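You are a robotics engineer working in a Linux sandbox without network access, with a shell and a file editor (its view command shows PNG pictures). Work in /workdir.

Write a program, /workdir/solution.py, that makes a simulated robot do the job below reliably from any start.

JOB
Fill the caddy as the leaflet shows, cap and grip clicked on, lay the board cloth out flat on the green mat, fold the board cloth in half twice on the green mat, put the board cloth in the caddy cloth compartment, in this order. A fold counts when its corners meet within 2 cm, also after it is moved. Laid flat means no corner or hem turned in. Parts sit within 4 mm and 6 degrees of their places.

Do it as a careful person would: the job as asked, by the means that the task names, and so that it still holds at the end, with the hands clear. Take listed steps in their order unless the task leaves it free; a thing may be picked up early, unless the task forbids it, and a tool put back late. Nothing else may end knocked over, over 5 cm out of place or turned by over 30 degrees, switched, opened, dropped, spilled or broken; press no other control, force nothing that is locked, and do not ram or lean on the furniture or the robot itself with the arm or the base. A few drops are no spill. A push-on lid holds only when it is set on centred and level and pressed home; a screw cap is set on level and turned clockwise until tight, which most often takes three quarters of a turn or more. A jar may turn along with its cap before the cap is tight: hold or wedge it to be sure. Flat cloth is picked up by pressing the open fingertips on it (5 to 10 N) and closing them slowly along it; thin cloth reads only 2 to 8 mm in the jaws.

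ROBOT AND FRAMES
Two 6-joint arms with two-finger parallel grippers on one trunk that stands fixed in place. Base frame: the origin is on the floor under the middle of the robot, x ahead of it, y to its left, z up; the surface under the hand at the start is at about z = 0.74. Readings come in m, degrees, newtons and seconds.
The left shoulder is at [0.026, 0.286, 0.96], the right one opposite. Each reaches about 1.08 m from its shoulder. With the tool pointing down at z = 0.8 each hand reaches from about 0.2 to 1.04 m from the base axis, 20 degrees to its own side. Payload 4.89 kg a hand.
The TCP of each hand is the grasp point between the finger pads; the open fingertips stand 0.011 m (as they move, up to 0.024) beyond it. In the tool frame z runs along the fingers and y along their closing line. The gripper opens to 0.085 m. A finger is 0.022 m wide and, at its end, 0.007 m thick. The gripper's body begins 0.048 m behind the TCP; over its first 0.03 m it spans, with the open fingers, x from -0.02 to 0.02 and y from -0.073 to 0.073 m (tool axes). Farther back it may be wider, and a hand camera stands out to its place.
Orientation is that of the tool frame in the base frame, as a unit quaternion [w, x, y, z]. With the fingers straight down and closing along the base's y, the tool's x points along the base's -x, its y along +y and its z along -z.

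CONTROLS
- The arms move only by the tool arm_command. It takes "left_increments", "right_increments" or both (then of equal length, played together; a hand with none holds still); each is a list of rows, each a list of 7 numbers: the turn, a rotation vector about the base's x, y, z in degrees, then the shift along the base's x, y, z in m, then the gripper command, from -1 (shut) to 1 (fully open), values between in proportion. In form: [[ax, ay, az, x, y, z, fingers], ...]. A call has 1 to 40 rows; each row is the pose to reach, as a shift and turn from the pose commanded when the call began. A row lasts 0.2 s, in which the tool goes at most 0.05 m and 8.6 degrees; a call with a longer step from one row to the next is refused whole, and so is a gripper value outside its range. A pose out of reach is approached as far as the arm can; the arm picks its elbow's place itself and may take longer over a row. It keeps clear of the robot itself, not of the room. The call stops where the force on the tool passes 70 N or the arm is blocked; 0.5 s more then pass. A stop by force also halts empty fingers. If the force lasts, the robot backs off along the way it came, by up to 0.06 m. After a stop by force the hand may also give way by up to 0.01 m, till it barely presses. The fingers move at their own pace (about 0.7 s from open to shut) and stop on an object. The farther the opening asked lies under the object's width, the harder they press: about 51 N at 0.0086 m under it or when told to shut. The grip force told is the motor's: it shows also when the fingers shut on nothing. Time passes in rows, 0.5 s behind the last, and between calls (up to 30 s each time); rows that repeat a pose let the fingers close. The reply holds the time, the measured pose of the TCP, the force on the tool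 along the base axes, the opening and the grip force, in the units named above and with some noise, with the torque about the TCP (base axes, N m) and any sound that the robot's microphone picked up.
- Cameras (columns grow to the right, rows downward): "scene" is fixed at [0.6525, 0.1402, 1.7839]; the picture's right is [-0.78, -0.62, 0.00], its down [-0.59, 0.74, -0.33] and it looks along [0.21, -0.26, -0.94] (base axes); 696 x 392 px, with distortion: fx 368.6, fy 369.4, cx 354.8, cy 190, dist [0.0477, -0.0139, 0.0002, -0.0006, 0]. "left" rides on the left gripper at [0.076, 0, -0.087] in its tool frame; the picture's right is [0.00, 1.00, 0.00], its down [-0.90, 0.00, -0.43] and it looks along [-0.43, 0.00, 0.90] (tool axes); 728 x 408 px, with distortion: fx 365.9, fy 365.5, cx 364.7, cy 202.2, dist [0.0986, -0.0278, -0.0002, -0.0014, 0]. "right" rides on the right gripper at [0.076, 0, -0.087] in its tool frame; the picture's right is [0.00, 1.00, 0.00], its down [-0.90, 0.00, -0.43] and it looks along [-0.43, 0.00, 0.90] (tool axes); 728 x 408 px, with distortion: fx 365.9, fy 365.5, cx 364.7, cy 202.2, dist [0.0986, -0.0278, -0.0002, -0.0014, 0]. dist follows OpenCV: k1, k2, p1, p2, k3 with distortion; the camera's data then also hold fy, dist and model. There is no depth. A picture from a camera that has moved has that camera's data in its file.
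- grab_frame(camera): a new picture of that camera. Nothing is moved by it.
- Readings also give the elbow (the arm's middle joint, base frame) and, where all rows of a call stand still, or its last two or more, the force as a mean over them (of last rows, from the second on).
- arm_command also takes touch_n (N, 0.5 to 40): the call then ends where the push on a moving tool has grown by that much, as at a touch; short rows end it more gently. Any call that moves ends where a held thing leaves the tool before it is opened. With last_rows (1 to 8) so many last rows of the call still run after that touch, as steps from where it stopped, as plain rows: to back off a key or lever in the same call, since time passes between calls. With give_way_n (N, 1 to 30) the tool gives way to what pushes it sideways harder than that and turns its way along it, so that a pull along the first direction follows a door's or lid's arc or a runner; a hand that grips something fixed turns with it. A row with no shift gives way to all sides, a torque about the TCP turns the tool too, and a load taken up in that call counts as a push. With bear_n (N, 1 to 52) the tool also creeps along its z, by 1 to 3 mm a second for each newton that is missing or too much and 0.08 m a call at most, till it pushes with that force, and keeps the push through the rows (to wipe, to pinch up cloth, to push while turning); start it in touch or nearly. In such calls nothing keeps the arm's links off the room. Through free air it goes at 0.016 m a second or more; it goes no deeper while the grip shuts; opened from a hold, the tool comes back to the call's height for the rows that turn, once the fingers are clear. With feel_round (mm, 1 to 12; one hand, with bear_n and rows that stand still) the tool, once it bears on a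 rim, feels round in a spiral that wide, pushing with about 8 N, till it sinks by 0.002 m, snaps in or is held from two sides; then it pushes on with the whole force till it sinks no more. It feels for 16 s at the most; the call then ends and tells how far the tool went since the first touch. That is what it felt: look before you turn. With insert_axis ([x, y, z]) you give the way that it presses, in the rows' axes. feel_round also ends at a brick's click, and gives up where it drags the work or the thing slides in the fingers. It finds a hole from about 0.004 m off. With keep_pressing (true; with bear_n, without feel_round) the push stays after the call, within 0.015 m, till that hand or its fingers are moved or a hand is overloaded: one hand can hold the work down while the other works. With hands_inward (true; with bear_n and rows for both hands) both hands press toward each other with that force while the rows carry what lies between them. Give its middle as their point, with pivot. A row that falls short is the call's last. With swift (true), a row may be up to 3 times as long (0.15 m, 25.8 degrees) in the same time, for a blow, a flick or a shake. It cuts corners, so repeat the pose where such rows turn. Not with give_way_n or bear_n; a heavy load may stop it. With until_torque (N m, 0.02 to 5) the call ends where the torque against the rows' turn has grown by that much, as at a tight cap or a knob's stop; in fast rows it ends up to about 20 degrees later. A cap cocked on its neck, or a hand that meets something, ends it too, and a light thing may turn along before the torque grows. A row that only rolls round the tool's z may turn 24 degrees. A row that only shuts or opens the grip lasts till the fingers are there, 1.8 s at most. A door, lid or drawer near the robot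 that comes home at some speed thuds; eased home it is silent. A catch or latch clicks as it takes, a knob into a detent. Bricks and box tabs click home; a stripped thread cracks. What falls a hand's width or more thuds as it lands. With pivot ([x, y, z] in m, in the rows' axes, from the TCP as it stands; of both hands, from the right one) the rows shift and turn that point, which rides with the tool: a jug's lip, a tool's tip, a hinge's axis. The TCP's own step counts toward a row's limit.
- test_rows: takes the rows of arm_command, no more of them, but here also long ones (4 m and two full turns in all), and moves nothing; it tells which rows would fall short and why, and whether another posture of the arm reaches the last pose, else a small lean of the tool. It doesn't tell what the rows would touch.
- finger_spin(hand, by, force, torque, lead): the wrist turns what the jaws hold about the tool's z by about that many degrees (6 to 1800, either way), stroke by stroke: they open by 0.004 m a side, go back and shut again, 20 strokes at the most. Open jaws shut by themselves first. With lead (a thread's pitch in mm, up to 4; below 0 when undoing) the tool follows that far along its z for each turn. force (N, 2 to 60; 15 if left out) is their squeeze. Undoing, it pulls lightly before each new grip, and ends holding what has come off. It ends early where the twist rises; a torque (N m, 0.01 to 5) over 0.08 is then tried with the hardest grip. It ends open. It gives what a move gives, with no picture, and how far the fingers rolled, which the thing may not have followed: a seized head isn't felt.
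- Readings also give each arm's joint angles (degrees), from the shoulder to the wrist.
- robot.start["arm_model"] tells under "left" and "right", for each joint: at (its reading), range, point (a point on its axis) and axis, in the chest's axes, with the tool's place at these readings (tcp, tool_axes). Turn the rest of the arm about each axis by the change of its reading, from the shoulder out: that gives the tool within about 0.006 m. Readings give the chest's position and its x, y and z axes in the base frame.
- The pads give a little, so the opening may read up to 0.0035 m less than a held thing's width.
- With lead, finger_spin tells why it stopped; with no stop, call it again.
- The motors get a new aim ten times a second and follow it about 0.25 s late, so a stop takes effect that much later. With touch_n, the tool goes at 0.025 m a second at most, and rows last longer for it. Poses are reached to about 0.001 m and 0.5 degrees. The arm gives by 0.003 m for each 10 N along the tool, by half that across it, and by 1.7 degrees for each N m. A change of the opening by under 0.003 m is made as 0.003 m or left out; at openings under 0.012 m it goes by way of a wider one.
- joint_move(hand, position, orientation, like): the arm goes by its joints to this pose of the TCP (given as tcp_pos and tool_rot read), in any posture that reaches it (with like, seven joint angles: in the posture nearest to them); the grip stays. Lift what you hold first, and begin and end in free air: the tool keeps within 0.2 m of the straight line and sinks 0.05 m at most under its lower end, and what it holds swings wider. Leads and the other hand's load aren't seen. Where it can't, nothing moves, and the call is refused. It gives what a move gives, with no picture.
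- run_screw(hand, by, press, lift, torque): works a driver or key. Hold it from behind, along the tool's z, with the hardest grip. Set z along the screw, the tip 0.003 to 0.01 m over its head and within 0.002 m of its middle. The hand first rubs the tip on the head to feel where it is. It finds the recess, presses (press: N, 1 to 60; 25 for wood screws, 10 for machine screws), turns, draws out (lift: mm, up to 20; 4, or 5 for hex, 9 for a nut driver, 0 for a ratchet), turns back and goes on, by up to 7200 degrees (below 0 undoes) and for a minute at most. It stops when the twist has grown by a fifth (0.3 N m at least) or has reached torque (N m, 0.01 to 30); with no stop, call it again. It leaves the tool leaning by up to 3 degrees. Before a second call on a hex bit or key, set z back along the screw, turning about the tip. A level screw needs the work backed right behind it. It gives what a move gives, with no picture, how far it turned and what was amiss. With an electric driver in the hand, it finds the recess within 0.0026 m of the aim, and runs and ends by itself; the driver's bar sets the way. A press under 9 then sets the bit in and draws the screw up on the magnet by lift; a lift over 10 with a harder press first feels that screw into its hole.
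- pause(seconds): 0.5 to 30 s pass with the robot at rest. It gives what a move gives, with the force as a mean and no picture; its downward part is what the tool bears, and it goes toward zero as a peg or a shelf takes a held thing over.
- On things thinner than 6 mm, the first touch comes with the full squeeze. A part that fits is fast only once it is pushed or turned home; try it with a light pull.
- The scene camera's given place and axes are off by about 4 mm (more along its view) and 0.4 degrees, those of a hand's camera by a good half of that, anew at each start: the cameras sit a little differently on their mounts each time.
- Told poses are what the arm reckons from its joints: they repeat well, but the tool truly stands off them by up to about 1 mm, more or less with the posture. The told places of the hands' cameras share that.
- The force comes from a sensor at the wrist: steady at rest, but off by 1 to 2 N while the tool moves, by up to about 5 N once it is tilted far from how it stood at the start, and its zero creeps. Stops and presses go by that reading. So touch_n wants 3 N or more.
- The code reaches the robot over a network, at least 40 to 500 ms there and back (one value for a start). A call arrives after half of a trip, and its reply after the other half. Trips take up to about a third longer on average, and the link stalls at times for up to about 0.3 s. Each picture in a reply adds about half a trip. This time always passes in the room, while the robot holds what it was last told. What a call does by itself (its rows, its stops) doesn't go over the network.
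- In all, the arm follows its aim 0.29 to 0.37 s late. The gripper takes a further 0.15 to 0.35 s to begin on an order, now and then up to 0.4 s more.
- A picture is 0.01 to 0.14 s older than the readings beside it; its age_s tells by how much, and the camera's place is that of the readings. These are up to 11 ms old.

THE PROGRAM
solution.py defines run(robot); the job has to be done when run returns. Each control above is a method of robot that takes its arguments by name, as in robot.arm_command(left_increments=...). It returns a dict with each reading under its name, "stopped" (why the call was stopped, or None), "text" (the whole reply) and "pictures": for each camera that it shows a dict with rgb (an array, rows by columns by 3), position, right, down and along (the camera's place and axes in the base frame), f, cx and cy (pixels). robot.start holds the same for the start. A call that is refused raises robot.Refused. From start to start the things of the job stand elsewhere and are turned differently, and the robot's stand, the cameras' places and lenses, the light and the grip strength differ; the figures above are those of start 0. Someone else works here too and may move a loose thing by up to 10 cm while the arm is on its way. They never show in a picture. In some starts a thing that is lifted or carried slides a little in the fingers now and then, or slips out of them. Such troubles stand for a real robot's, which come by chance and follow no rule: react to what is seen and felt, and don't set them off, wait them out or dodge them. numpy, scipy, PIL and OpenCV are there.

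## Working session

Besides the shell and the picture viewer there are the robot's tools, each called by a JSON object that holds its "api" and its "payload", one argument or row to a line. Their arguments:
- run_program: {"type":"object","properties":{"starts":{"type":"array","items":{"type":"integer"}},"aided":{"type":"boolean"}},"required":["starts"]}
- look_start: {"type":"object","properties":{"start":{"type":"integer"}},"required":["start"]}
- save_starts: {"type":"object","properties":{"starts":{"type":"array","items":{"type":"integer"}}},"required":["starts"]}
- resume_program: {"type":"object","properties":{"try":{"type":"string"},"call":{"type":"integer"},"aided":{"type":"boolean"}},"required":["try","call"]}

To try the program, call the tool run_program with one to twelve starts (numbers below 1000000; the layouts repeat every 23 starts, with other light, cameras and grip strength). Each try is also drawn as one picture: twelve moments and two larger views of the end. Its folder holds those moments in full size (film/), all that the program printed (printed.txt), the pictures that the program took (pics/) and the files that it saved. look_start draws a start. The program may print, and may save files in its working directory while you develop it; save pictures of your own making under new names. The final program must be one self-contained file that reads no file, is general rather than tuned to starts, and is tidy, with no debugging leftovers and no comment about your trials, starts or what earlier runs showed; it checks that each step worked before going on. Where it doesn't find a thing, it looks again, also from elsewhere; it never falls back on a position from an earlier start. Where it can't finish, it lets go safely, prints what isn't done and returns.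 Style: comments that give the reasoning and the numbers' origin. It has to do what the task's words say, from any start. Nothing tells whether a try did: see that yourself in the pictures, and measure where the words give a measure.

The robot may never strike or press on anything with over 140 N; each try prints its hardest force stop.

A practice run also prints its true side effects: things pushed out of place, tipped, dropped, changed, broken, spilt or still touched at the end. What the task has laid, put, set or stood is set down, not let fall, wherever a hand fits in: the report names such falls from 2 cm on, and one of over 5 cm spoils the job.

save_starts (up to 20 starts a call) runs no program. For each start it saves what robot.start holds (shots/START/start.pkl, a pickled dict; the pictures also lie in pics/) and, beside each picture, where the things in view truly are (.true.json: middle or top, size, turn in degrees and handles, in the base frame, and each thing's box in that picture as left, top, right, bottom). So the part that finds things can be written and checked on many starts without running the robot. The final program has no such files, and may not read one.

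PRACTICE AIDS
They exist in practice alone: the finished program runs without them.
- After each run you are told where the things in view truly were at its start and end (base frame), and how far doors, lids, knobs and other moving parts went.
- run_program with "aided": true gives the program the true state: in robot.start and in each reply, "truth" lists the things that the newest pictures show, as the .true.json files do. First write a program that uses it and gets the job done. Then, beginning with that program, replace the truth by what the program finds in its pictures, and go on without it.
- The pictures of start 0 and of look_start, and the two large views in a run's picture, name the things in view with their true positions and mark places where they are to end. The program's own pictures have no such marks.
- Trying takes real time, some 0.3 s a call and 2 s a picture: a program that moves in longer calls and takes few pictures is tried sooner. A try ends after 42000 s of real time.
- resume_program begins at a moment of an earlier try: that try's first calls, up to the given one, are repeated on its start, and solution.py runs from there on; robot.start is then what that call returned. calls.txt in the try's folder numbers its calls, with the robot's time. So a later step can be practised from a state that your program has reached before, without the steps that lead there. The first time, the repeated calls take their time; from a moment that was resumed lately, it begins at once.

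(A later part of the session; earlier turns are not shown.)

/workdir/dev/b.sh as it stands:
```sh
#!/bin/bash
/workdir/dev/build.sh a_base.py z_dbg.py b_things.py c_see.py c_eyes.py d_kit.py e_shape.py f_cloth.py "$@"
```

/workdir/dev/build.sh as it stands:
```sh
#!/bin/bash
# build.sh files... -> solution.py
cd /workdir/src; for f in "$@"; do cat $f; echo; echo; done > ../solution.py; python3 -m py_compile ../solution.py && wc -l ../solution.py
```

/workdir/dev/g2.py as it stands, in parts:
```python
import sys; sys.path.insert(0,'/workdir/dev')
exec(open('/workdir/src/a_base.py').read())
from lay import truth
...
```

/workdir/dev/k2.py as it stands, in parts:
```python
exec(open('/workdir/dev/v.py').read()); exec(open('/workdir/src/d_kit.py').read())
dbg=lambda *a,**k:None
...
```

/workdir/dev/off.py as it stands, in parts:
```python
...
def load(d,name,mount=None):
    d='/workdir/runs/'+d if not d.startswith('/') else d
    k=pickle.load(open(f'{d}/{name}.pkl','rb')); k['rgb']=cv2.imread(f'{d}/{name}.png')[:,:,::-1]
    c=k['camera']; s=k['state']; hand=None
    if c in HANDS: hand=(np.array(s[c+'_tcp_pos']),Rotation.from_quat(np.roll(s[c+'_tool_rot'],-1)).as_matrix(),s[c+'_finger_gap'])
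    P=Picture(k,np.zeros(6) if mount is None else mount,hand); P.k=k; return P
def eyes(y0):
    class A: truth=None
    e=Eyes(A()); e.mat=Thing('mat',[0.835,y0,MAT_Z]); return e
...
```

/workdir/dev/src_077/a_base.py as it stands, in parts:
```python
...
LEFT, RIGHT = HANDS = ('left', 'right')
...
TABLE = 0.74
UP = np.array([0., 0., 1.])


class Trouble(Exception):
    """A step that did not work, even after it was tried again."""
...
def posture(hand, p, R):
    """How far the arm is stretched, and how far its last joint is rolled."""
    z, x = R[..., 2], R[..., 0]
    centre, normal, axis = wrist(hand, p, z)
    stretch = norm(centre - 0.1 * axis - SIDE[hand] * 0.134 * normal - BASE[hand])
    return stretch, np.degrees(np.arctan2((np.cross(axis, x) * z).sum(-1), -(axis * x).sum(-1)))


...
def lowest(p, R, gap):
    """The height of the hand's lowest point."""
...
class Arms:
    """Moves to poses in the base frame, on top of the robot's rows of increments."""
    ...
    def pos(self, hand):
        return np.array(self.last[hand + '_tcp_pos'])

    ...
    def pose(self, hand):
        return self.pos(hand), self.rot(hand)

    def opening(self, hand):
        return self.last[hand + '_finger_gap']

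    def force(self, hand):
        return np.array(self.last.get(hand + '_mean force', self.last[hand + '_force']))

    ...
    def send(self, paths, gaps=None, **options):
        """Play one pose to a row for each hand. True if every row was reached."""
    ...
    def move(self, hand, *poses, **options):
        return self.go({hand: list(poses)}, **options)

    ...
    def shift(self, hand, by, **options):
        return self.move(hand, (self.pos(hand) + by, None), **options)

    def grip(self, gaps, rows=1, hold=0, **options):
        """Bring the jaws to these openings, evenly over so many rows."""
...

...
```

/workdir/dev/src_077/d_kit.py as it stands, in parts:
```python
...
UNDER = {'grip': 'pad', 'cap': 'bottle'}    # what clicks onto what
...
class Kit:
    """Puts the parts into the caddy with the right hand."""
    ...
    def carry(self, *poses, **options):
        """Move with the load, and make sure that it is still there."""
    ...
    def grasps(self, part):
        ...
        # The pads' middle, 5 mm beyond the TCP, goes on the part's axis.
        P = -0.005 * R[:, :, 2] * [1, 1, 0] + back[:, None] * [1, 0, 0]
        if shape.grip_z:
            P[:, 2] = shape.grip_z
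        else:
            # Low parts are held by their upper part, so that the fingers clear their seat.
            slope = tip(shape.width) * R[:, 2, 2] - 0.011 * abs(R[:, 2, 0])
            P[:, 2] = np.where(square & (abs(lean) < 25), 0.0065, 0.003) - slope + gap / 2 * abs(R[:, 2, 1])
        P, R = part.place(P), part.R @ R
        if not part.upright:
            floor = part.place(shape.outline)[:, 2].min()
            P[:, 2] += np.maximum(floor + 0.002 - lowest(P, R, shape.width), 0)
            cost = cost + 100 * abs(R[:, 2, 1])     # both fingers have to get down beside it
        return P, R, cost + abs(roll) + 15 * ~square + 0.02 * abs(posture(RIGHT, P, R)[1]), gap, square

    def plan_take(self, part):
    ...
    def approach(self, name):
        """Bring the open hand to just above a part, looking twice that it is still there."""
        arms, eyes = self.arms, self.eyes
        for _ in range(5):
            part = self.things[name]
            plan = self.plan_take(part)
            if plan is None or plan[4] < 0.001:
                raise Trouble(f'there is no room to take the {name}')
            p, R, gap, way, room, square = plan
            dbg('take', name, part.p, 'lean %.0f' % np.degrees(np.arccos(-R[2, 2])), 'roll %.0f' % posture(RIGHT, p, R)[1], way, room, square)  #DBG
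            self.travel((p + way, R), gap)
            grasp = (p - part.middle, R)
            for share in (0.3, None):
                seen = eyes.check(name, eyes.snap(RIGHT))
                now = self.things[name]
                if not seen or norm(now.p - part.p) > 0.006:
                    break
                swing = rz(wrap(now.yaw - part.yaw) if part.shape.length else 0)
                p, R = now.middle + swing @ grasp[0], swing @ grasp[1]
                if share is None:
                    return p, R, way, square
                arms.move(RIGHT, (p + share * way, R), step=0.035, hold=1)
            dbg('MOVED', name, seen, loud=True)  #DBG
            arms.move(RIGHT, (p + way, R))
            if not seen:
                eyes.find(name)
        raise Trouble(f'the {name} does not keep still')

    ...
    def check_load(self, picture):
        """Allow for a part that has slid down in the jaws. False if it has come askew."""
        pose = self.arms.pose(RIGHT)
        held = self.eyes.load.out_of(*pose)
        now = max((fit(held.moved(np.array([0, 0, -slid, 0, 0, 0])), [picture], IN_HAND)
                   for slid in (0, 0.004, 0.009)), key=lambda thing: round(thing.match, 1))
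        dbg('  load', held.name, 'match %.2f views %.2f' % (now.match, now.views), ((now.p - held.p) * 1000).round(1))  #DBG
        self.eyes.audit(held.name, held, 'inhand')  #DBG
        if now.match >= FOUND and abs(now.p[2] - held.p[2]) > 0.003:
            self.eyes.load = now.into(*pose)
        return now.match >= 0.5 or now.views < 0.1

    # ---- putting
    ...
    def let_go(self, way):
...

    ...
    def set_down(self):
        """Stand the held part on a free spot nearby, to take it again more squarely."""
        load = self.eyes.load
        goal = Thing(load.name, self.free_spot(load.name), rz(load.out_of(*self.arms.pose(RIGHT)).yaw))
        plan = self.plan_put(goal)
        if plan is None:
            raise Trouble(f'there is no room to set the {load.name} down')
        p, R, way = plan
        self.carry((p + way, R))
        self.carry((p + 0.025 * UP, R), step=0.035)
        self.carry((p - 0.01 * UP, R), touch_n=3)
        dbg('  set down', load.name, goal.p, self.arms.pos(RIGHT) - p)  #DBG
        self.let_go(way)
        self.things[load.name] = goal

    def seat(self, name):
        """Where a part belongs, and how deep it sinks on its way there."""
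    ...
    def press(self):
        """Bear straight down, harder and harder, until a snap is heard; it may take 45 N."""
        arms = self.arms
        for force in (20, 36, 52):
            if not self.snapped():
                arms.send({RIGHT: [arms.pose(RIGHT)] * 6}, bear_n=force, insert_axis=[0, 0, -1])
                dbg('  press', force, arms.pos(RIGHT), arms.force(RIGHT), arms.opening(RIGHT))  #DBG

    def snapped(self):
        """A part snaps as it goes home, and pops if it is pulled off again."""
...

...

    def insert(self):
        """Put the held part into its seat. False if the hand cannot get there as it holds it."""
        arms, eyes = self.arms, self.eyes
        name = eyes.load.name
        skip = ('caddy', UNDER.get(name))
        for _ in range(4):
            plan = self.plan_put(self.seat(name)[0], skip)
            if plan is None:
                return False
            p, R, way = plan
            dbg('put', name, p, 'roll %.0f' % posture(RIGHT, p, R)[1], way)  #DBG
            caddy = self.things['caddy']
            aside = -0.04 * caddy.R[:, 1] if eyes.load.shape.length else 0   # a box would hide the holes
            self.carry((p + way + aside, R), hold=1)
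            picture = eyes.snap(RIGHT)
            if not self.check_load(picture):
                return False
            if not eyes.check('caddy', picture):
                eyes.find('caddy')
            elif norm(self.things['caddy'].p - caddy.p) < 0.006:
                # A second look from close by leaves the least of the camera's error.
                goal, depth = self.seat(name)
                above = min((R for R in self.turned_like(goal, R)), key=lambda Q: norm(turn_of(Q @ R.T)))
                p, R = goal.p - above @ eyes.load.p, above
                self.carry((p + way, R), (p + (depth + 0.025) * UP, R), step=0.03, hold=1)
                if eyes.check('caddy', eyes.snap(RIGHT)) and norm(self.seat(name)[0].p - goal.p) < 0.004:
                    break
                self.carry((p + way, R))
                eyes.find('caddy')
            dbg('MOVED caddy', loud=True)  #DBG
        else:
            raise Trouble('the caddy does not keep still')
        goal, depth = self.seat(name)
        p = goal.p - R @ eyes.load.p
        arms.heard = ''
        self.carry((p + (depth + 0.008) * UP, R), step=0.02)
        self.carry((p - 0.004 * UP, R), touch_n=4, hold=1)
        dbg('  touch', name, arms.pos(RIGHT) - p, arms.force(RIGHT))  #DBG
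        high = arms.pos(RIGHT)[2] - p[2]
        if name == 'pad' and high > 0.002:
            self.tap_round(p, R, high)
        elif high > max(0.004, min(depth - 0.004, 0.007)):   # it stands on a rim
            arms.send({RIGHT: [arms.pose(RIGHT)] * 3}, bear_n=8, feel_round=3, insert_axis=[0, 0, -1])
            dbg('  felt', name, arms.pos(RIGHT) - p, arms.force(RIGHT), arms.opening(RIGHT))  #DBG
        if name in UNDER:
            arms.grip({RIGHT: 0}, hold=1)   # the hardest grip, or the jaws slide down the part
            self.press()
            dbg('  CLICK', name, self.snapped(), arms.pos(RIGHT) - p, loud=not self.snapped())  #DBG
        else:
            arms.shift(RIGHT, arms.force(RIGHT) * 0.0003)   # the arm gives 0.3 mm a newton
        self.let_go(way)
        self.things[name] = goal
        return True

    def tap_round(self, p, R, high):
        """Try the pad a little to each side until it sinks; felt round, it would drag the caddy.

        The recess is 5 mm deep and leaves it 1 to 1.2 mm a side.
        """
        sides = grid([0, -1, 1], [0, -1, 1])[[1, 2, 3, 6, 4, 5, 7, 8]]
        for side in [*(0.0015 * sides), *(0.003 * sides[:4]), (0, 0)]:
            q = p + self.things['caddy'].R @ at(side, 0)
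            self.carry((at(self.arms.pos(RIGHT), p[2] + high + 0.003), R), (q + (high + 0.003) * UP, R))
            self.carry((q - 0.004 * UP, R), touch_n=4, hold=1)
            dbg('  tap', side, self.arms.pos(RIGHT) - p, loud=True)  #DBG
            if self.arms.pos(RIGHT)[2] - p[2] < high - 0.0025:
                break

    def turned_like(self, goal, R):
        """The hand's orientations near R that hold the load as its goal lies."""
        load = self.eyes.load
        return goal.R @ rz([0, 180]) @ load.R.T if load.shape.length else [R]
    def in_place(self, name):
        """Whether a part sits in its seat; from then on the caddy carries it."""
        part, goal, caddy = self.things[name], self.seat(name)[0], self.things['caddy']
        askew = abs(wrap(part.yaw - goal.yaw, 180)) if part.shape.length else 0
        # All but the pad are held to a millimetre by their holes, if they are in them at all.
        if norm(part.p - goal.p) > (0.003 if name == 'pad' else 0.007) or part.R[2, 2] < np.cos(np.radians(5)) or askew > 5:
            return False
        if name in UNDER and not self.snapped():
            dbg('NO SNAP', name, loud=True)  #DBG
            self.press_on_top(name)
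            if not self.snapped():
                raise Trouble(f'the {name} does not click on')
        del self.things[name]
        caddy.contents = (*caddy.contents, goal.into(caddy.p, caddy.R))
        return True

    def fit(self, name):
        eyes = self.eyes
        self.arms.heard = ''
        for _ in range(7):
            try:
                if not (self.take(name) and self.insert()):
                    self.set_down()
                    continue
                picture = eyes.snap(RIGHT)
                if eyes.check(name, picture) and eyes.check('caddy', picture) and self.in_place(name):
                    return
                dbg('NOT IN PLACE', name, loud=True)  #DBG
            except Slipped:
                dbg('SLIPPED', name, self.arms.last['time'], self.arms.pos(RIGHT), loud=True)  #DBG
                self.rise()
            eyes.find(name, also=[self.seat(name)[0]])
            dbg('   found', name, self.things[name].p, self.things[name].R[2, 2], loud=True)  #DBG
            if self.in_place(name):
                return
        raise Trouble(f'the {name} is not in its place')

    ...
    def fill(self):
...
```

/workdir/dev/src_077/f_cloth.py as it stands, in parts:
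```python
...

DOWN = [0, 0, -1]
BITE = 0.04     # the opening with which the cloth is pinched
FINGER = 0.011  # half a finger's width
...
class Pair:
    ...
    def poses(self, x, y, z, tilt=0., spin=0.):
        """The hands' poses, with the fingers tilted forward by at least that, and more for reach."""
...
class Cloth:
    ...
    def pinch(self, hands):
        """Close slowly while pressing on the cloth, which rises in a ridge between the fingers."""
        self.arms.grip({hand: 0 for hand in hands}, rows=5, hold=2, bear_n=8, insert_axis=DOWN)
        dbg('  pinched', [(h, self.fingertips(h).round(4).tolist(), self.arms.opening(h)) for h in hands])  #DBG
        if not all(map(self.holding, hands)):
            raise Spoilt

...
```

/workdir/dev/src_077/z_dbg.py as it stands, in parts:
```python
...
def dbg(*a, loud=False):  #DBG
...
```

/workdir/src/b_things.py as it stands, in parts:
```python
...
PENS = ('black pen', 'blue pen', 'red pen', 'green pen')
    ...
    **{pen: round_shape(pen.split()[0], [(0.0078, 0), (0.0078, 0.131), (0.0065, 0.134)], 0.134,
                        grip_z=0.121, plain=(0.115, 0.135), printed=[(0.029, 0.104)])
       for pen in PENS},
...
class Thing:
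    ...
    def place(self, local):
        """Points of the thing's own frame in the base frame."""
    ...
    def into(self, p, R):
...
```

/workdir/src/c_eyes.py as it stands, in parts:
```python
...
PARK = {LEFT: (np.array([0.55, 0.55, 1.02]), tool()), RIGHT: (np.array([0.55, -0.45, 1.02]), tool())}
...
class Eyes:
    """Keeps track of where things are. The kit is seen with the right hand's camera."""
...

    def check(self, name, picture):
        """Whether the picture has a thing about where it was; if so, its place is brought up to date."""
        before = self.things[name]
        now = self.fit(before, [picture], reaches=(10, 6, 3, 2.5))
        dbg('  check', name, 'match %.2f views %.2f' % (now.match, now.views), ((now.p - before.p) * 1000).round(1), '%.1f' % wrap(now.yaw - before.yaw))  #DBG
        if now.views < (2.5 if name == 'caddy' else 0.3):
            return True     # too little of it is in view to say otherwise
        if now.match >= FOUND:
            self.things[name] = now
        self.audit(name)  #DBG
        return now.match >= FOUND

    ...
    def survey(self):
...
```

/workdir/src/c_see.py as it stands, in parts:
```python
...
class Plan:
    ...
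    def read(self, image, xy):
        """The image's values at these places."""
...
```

```bash
cd /workdir; python3 - <<'E'
s=open('src/b_things.py').read()
s=s.replace("grip_z=0.121, plain=(0.115, 0.135), printed=[(0.029, 0.104)])","grip_z=0.121, plain=(0.115, 0.135), printed=[(0.029, 0.104)], foot=0.029)")
open('src/b_things.py','w').write(s)

s=open('src/c_eyes.py').read()
s=s.replace('''    def check(self, name, picture):
        """Whether the picture has a thing about where it was; if so, its place is brought up to date."""''','''    def check(self, name, picture, if_hidden=True):
        """Whether the picture has a thing about where it was; if so, its place is brought up to date."""''')
s=s.replace("            return True     # too little of it is in view to say otherwise\n","            return if_hidden\n")
open('src/c_eyes.py','w').write(s)

s=open('src/d_kit.py').read()
s=s.replace('''            P[:, 2] += np.maximum(floor + 0.002 - lowest(P, R, shape.width), 0)
            cost = cost + 100 * abs(R[:, 2, 1])     # both fingers have to get down beside it
        return P, R, cost + abs(roll) + 15 * ~square + 0.02 * abs(posture(RIGHT, P, R)[1]), gap, square
''','''            lift = np.maximum(floor + 0.002 - lowest(P, R, shape.width), 0)
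            P[:, 2] += lift
            cost = cost + 100 * abs(R[:, 2, 1])     # both fingers have to get down beside it
            fine &= lift < 0.022                    # or the pads would pass above its axis
        cost = cost + abs(roll) + 15 * ~square + 0.02 * abs(posture(RIGHT, P, R)[1])
        return P[fine], R[fine], cost[fine], gap, square[fine]
''')
s=s.replace('''        P, R = part.place(P), part.R @ R
        if not part.upright:''','''        P, R = part.place(P), part.R @ R
        fine = R[:, 2, 2] < -0.45
        if not part.upright:''')
s=s.replace('''        """Allow for a part that has slid down in the jaws. False if it has come askew."""''','''        """Allow for a part that has slid down in the jaws."""''')
s=s.replace('''            self.eyes.load = now.into(*pose)
        return now.match >= 0.5 or now.views < 0.1
''','''            self.eyes.load = now.into(*pose)
''')
s=s.replace('''            if not self.check_load(picture):
                return False
''','''            self.check_load(picture)
''')
a=s.index('    def insert(self):'); b=s.index('    def tap_round')
old=s[a:b]
new=old.replace('''    def insert(self):
        """Put the held part into its seat. False if the hand cannot get there as it holds it."""''','''    def hover(self):
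        """Bring the held part over its seat, looking twice that the caddy is still there.

        Returns the hand's orientation and its way back up, or None if it cannot get there.
        """''').replace('''            if plan is None:
                return False
''','''            if plan is None:
                return None
''').replace('''                    break
                self.carry((p + way, R))''','''                    return R, way
                self.carry((p + way, R))''').replace("        arms, eyes = self.arms, self.eyes\n        name = eyes.load.name\n","        eyes, name = self.eyes, self.eyes.load.name\n")
new=new[:new.index("        else:\n            raise Trouble('the caddy does not keep")]+'''        raise Trouble('the caddy does not keep still')

    def insert(self):
        """Put the held part into its seat. False, with the part still held, if it has to be taken anew."""
        arms, name = self.arms, self.eyes.load.name
        over = self.hover()
        if over is None:
            return False
        (R, way), (goal, depth) = over, self.seat(name)
        p = goal.p - R @ self.eyes.load.p

        def high():
            return arms.pos(RIGHT)[2] - p[2]

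        arms.heard = ''
        self.carry((p + (depth + 0.012) * UP, R), step=0.02)
        self.carry((p - 0.004 * UP, R), touch_n=4, hold=1)
        dbg('  touch', name, arms.pos(RIGHT) - p, arms.force(RIGHT))  #DBG
        if name == 'pad':
            if high() > 0.002:
                self.tap_round(p, R, high())
        elif high() > min(depth - 0.004, 0.007):    # it stands on a rim
            for width in (3, 7):
                arms.send({RIGHT: [arms.pose(RIGHT)] * 3}, bear_n=8, feel_round=width, insert_axis=DOWN)
                dbg('  felt', name, width, arms.pos(RIGHT) - p, arms.force(RIGHT), arms.opening(RIGHT), loud=width > 3)  #DBG
                if high() < max(depth - 0.008, 0.0075):
                    break
            else:   # it has come askew in the jaws
                self.carry((arms.pos(RIGHT) + 0.02 * UP, R), (p + way, R), step=0.03)
                return False
        if name in UNDER:
            arms.grip({RIGHT: 0}, hold=1)   # the hardest grip, or the jaws slide down the part
            self.press()
            dbg('  CLICK', name, self.snapped(), arms.pos(RIGHT) - p, loud=not self.snapped())  #DBG
        else:
            arms.shift(RIGHT, arms.force(RIGHT) * 0.0003)   # the arm gives 0.3 mm a newton
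        self.let_go(way)
        self.things[name] = goal
        return True

'''
s=s[:a]+new+s[b:]
s=s.replace("insert_axis=[0, 0, -1]","insert_axis=DOWN")
s=s.replace('''                raise Trouble(f'the {name} does not click on')''','''                return False''')
s=s.replace("if eyes.check(name, picture) and eyes.check('caddy', picture) and self.in_place(name):","if eyes.check(name, picture, if_hidden=False) and eyes.check('caddy', picture) and self.in_place(name):")
open('src/d_kit.py','w').write(s)
s=open('src/f_cloth.py').read().replace("DOWN = [0, 0, -1]\n",""); open('src/f_cloth.py','w').write(s)
s=open('src/a_base.py').read().replace("UP = np.array([0., 0., 1.])\n","UP, DOWN = np.array([0., 0., 1.]), [0, 0, -1]\n"); open('src/a_base.py','w').write(s)
E
dev/b.sh g_run.py; grep -h "  touch grip\|  felt\|CLICK grip" runs/077*/log.txt runs/044*/log.txt | cut -c1-100 | head -70; grep -h "  touch cap" runs/077*/log.txt | cut -c1-70
```

```text
2131 ../solution.py
  touch grip [ 0.0001 -0.0001  0.0019] [-0.3 -0.2  2. ]
  CLICK grip True [ 0.0009 -0.0002 -0.0005]
  touch grip [ 0.0004 -0.0003  0.0016] [0.1 0.3 1.3]
  CLICK grip True [ 0.001  -0.0002 -0.0001]
  felt cap [ 0.0006 -0.0017  0.0007] [-0.3  -0.05  7.59] 0.0241
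  touch grip [0.0003 0.     0.001 ] [ 0.  -0.7  0.7]
  CLICK grip True [ 0.0008  0.0006 -0.0016]
  touch grip [-0.0002 -0.0003  0.0048] [-0.6 -1.1  2.3]
  CLICK grip True [0.0005 0.     0.001 ]
  felt bottle [ 0.0006 -0.0025  0.0316] [ 0.91 -4.64  7.42] 0.0388
  felt cap [-0.0016 -0.0004  0.0248] [-0.07 -0.09  8.13] 0.0247
  touch grip [-0.0006  0.      0.0017] [0.  0.1 1.8]
  CLICK grip True [0.0006 0.0001 0.    ]
  touch grip [-0.0005  0.0003  0.0021] [ 0.4 -0.7  1.3]
  CLICK grip True [0.0005 0.     0.0002]
  felt bottle [-0.0018 -0.0015  0.0007] [ 0.32 -0.41  6.32] 0.0384
  felt cap [-0.0005 -0.      0.0011] [-0.37 -0.81  5.91] 0.0248
  touch grip [ 0.0004 -0.0006  0.0012] [0.5 0.1 1.1]
  CLICK grip True [ 0.0014 -0.0005 -0.0032]
  felt bottle [-0.0021 -0.0009 -0.0016] [ 1.29 -0.47  6.1 ] 0.0384
  touch grip [0.0002 0.     0.0024] [ 0.2 -0.9  0.6]
  CLICK grip True [ 0.0014 -0.0005  0.0005]
  touch grip [-0.0006  0.0001  0.0019] [-0.1  0.3  1.5]
  CLICK grip True [0.0009 0.0001 0.    ]
  felt blue pen [ 0.0009 -0.0011 -0.001 ] [ 0.35 -1.15  7.8 ] 0.0158
  touch grip [ 0.0005 -0.0003  0.0021] [ 0.3 -0.6  1.9]
  CLICK grip True [ 0.0004 -0.0006  0.0005]
  felt cap [ 0.0013 -0.0026  0.0005] [-0.01  0.02  7.88] 0.0248
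  touch grip [-0.0002 -0.      0.0023] [-0.5  0.4  0.7]
  CLICK grip True [ 0.0005 -0.      0.0009]
  felt bottle [-0.001  -0.0018  0.0268] [-0.04 -1.43  7.18] 0.0389
  felt bottle [-0.0025 -0.0008  0.0194] [ 2.04 -0.26  7.85] 0.0382
  touch grip [0.0001 0.0001 0.0018] [-0.5  0.7  0.8]
  CLICK grip True [0.0004 0.0008 0.0006]
  felt blue pen [ 0.0027 -0.0001  0.0084] [-1.2  -0.18  5.45] 0.0156
  felt red pen [-0.002  -0.0015  0.0038] [-0.55  0.37  6.35] 0.0156
  touch grip [-0.0001  0.0004  0.0013] [ 0.  -0.6  1.4]
  CLICK grip True [ 0.0007  0.0003 -0.0001]
  felt cap [-0.0004  0.0003  0.0006] [0.78 0.09 4.43] 0.0248
  touch grip [0.0001 0.0006 0.0023] [-0.6 -0.4  1.5]
  CLICK grip True [0.0003 0.0004 0.0005]
  felt black pen [-0.0005  0.0002  0.001 ] [-0.76 -0.01  6.78] 0.0157
  touch grip [0.0001 0.0002 0.0014] [-2.2  0.2  1.4]
  CLICK grip True [ 0.0002  0.0004 -0.0007]
  felt black pen [ 0.0006 -0.002  -0.0007] [-0.7  -0.66  6.57] 0.0156
  felt red pen [-0.0019 -0.0012 -0.0016] [-1.1   0.38  6.99] 0.0156
  touch grip [ 0.0002 -0.      0.0024] [ 0.4 -0.6  1.4]
  CLICK grip True [ 0.0011 -0.0003  0.0005]
  felt blue pen [ 0.0016 -0.0041 -0.0076] [ 0.1  -0.22  6.94] 0.0159
  felt green pen [ 0.001  -0.0033 -0.0083] [-0.01 -0.57  6.69] 0.0159
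  felt black pen [-0.0021  0.0029 -0.01  ] [-0.02 -0.16  5.53] 0.0157
  touch grip [0.0004 0.0002 0.0019] [-0.4 -0.7  0.7]
  CLICK grip True [ 0.0013 -0.0002  0.0003]
  touch grip [-0.0001 -0.0001  0.0014] [ 0.3 -0.3  2.8]
  CLICK grip True [ 0.001   0.0001 -0.0001]
  felt blue pen [0.0003 0.0004 0.0016] [-0.66 -0.5   4.11] 0.0160
  felt red pen [0.0001 0.0002 0.0038] [-1.1  -0.57  4.97] 0.0156
  felt green pen [-0.0026 -0.0019  0.0054] [-0.27  0.08  7.42] 0.0160
  touch grip [ 0.0002 -0.0005  0.0007] [ 1.  -1.   1.7]
  CLICK grip True [ 0.0009 -0.0003 -0.0018]
  felt black pen [ 0.0008 -0.002   0.0072] [0.09 0.75 8.24] 0.0155
  felt blue pen [ 0.0013  0.0013 -0.0018] [-0.18  0.45  7.43] 0.0160
  felt green pen [-0.0025 -0.0011 -0.001 ] [0.12 0.32 7.39] 0.0155
  touch grip [-0.     -0.0006  0.0017] [-1.   0.3  1.1]
  CLICK grip True [ 0.0008 -0.0005  0.0001]
  felt blue pen [ 0.0011 -0.0025  0.0001] [-2.33 -1.47  7.42] 0.0158
  felt green pen [-0.0018 -0.0013  0.    ] [-1.66 -0.57  7.35] 0.0158
  touch grip [0.0005 0.0003 0.0022] [ 0.2 -0.9  1.1]
  CLICK grip True [ 0.0008 -0.      0.0004]
  felt red pen [-0.0016 -0.0007 -0.0019] [-1.25 -1.45  8.14] 0.0157
  touch cap [ 0.0001 -0.0003  0.0024] [-1.2 -0.6  0.2]
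  touch cap [0.0001 0.0004 0.0091] [-0.4 -0.2 -0.3]
  touch cap [ 0.0004 -0.0004  0.0006] [-0.1 -0.1  1.3]
  touch cap [ 0.0001 -0.0001  0.0247] [0.2 0.3 2. ]
  touch cap [ 0.0006 -0.0002  0.0011] [-0.2 -0.4  2.3]
  touch cap [ 0.0002 -0.0005  0.0097] [-0.1  0.   1.1]
  touch cap [ 0.0006 -0.0007  0.0001] [-0.9  1.4  1.7]
  touch cap [ 0.0002 -0.0004  0.0008] [-0.5 -1.2  1.9]
  touch cap [ 0.0004 -0.0002  0.0012] [-0.1 -0.1  2.5]
  touch cap [ 0.0006 -0.0002  0.0088] [0.1 0.7 0.4]
  touch cap [ 0.0002 -0.0007 -0.0008] [-0.1 -0.4  1.6]
```

```bash
cd /workdir; sed -i 's/if high() < max(depth - 0.008, 0.0075):/if high() < (0.0075 if name in UNDER else 0.014):   # the rest it sinks when let go/' src/d_kit.py
cat > src/t_drop.py <<'E'
def run(robot):
    arms = Arms(robot); eyes = Eyes(arms); kit = Kit(arms, eyes)
    rng = np.random.default_rng(int(robot.start['pictures']['left']['f'] * 1000))
    todo = {str(rng.choice(['pad', 'grip'])): 0, str(rng.choice(['bottle', 'cap'])): 0, str(rng.choice(PENS)): 0}
    todo = {k: int(rng.integers(0, 2)) for k in todo}
    carry = kit.carry
    def dropping(*poses, **options):
        name = eyes.load.name
        if name in todo:
            todo[name] -= 1
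            if todo[name] < 0:
                del todo[name]; t = rng.uniform(0.3, 1.0); p = arms.pos(RIGHT)
                arms.move(RIGHT, (p + t * (poses[-1][0] - p), None))
                g = arms.gap[RIGHT]; arms.grip({RIGHT: g + 0.012}, hold=1); arms.grip({RIGHT: g}, hold=1)
                raise Slipped
        return carry(*poses, **options)
    kit.carry = dropping
    try:
        eyes.survey(); kit.fill()
        dbg('DONE', arms.last['time'], loud=True)
    except (Trouble, robot.Refused) as e:
        dbg('TROUBLE', e, loud=True)
    arms.move(RIGHT, PARK[RIGHT])
E
dev/b.sh t_drop.py
```

```text
2135 ../solution.py
```

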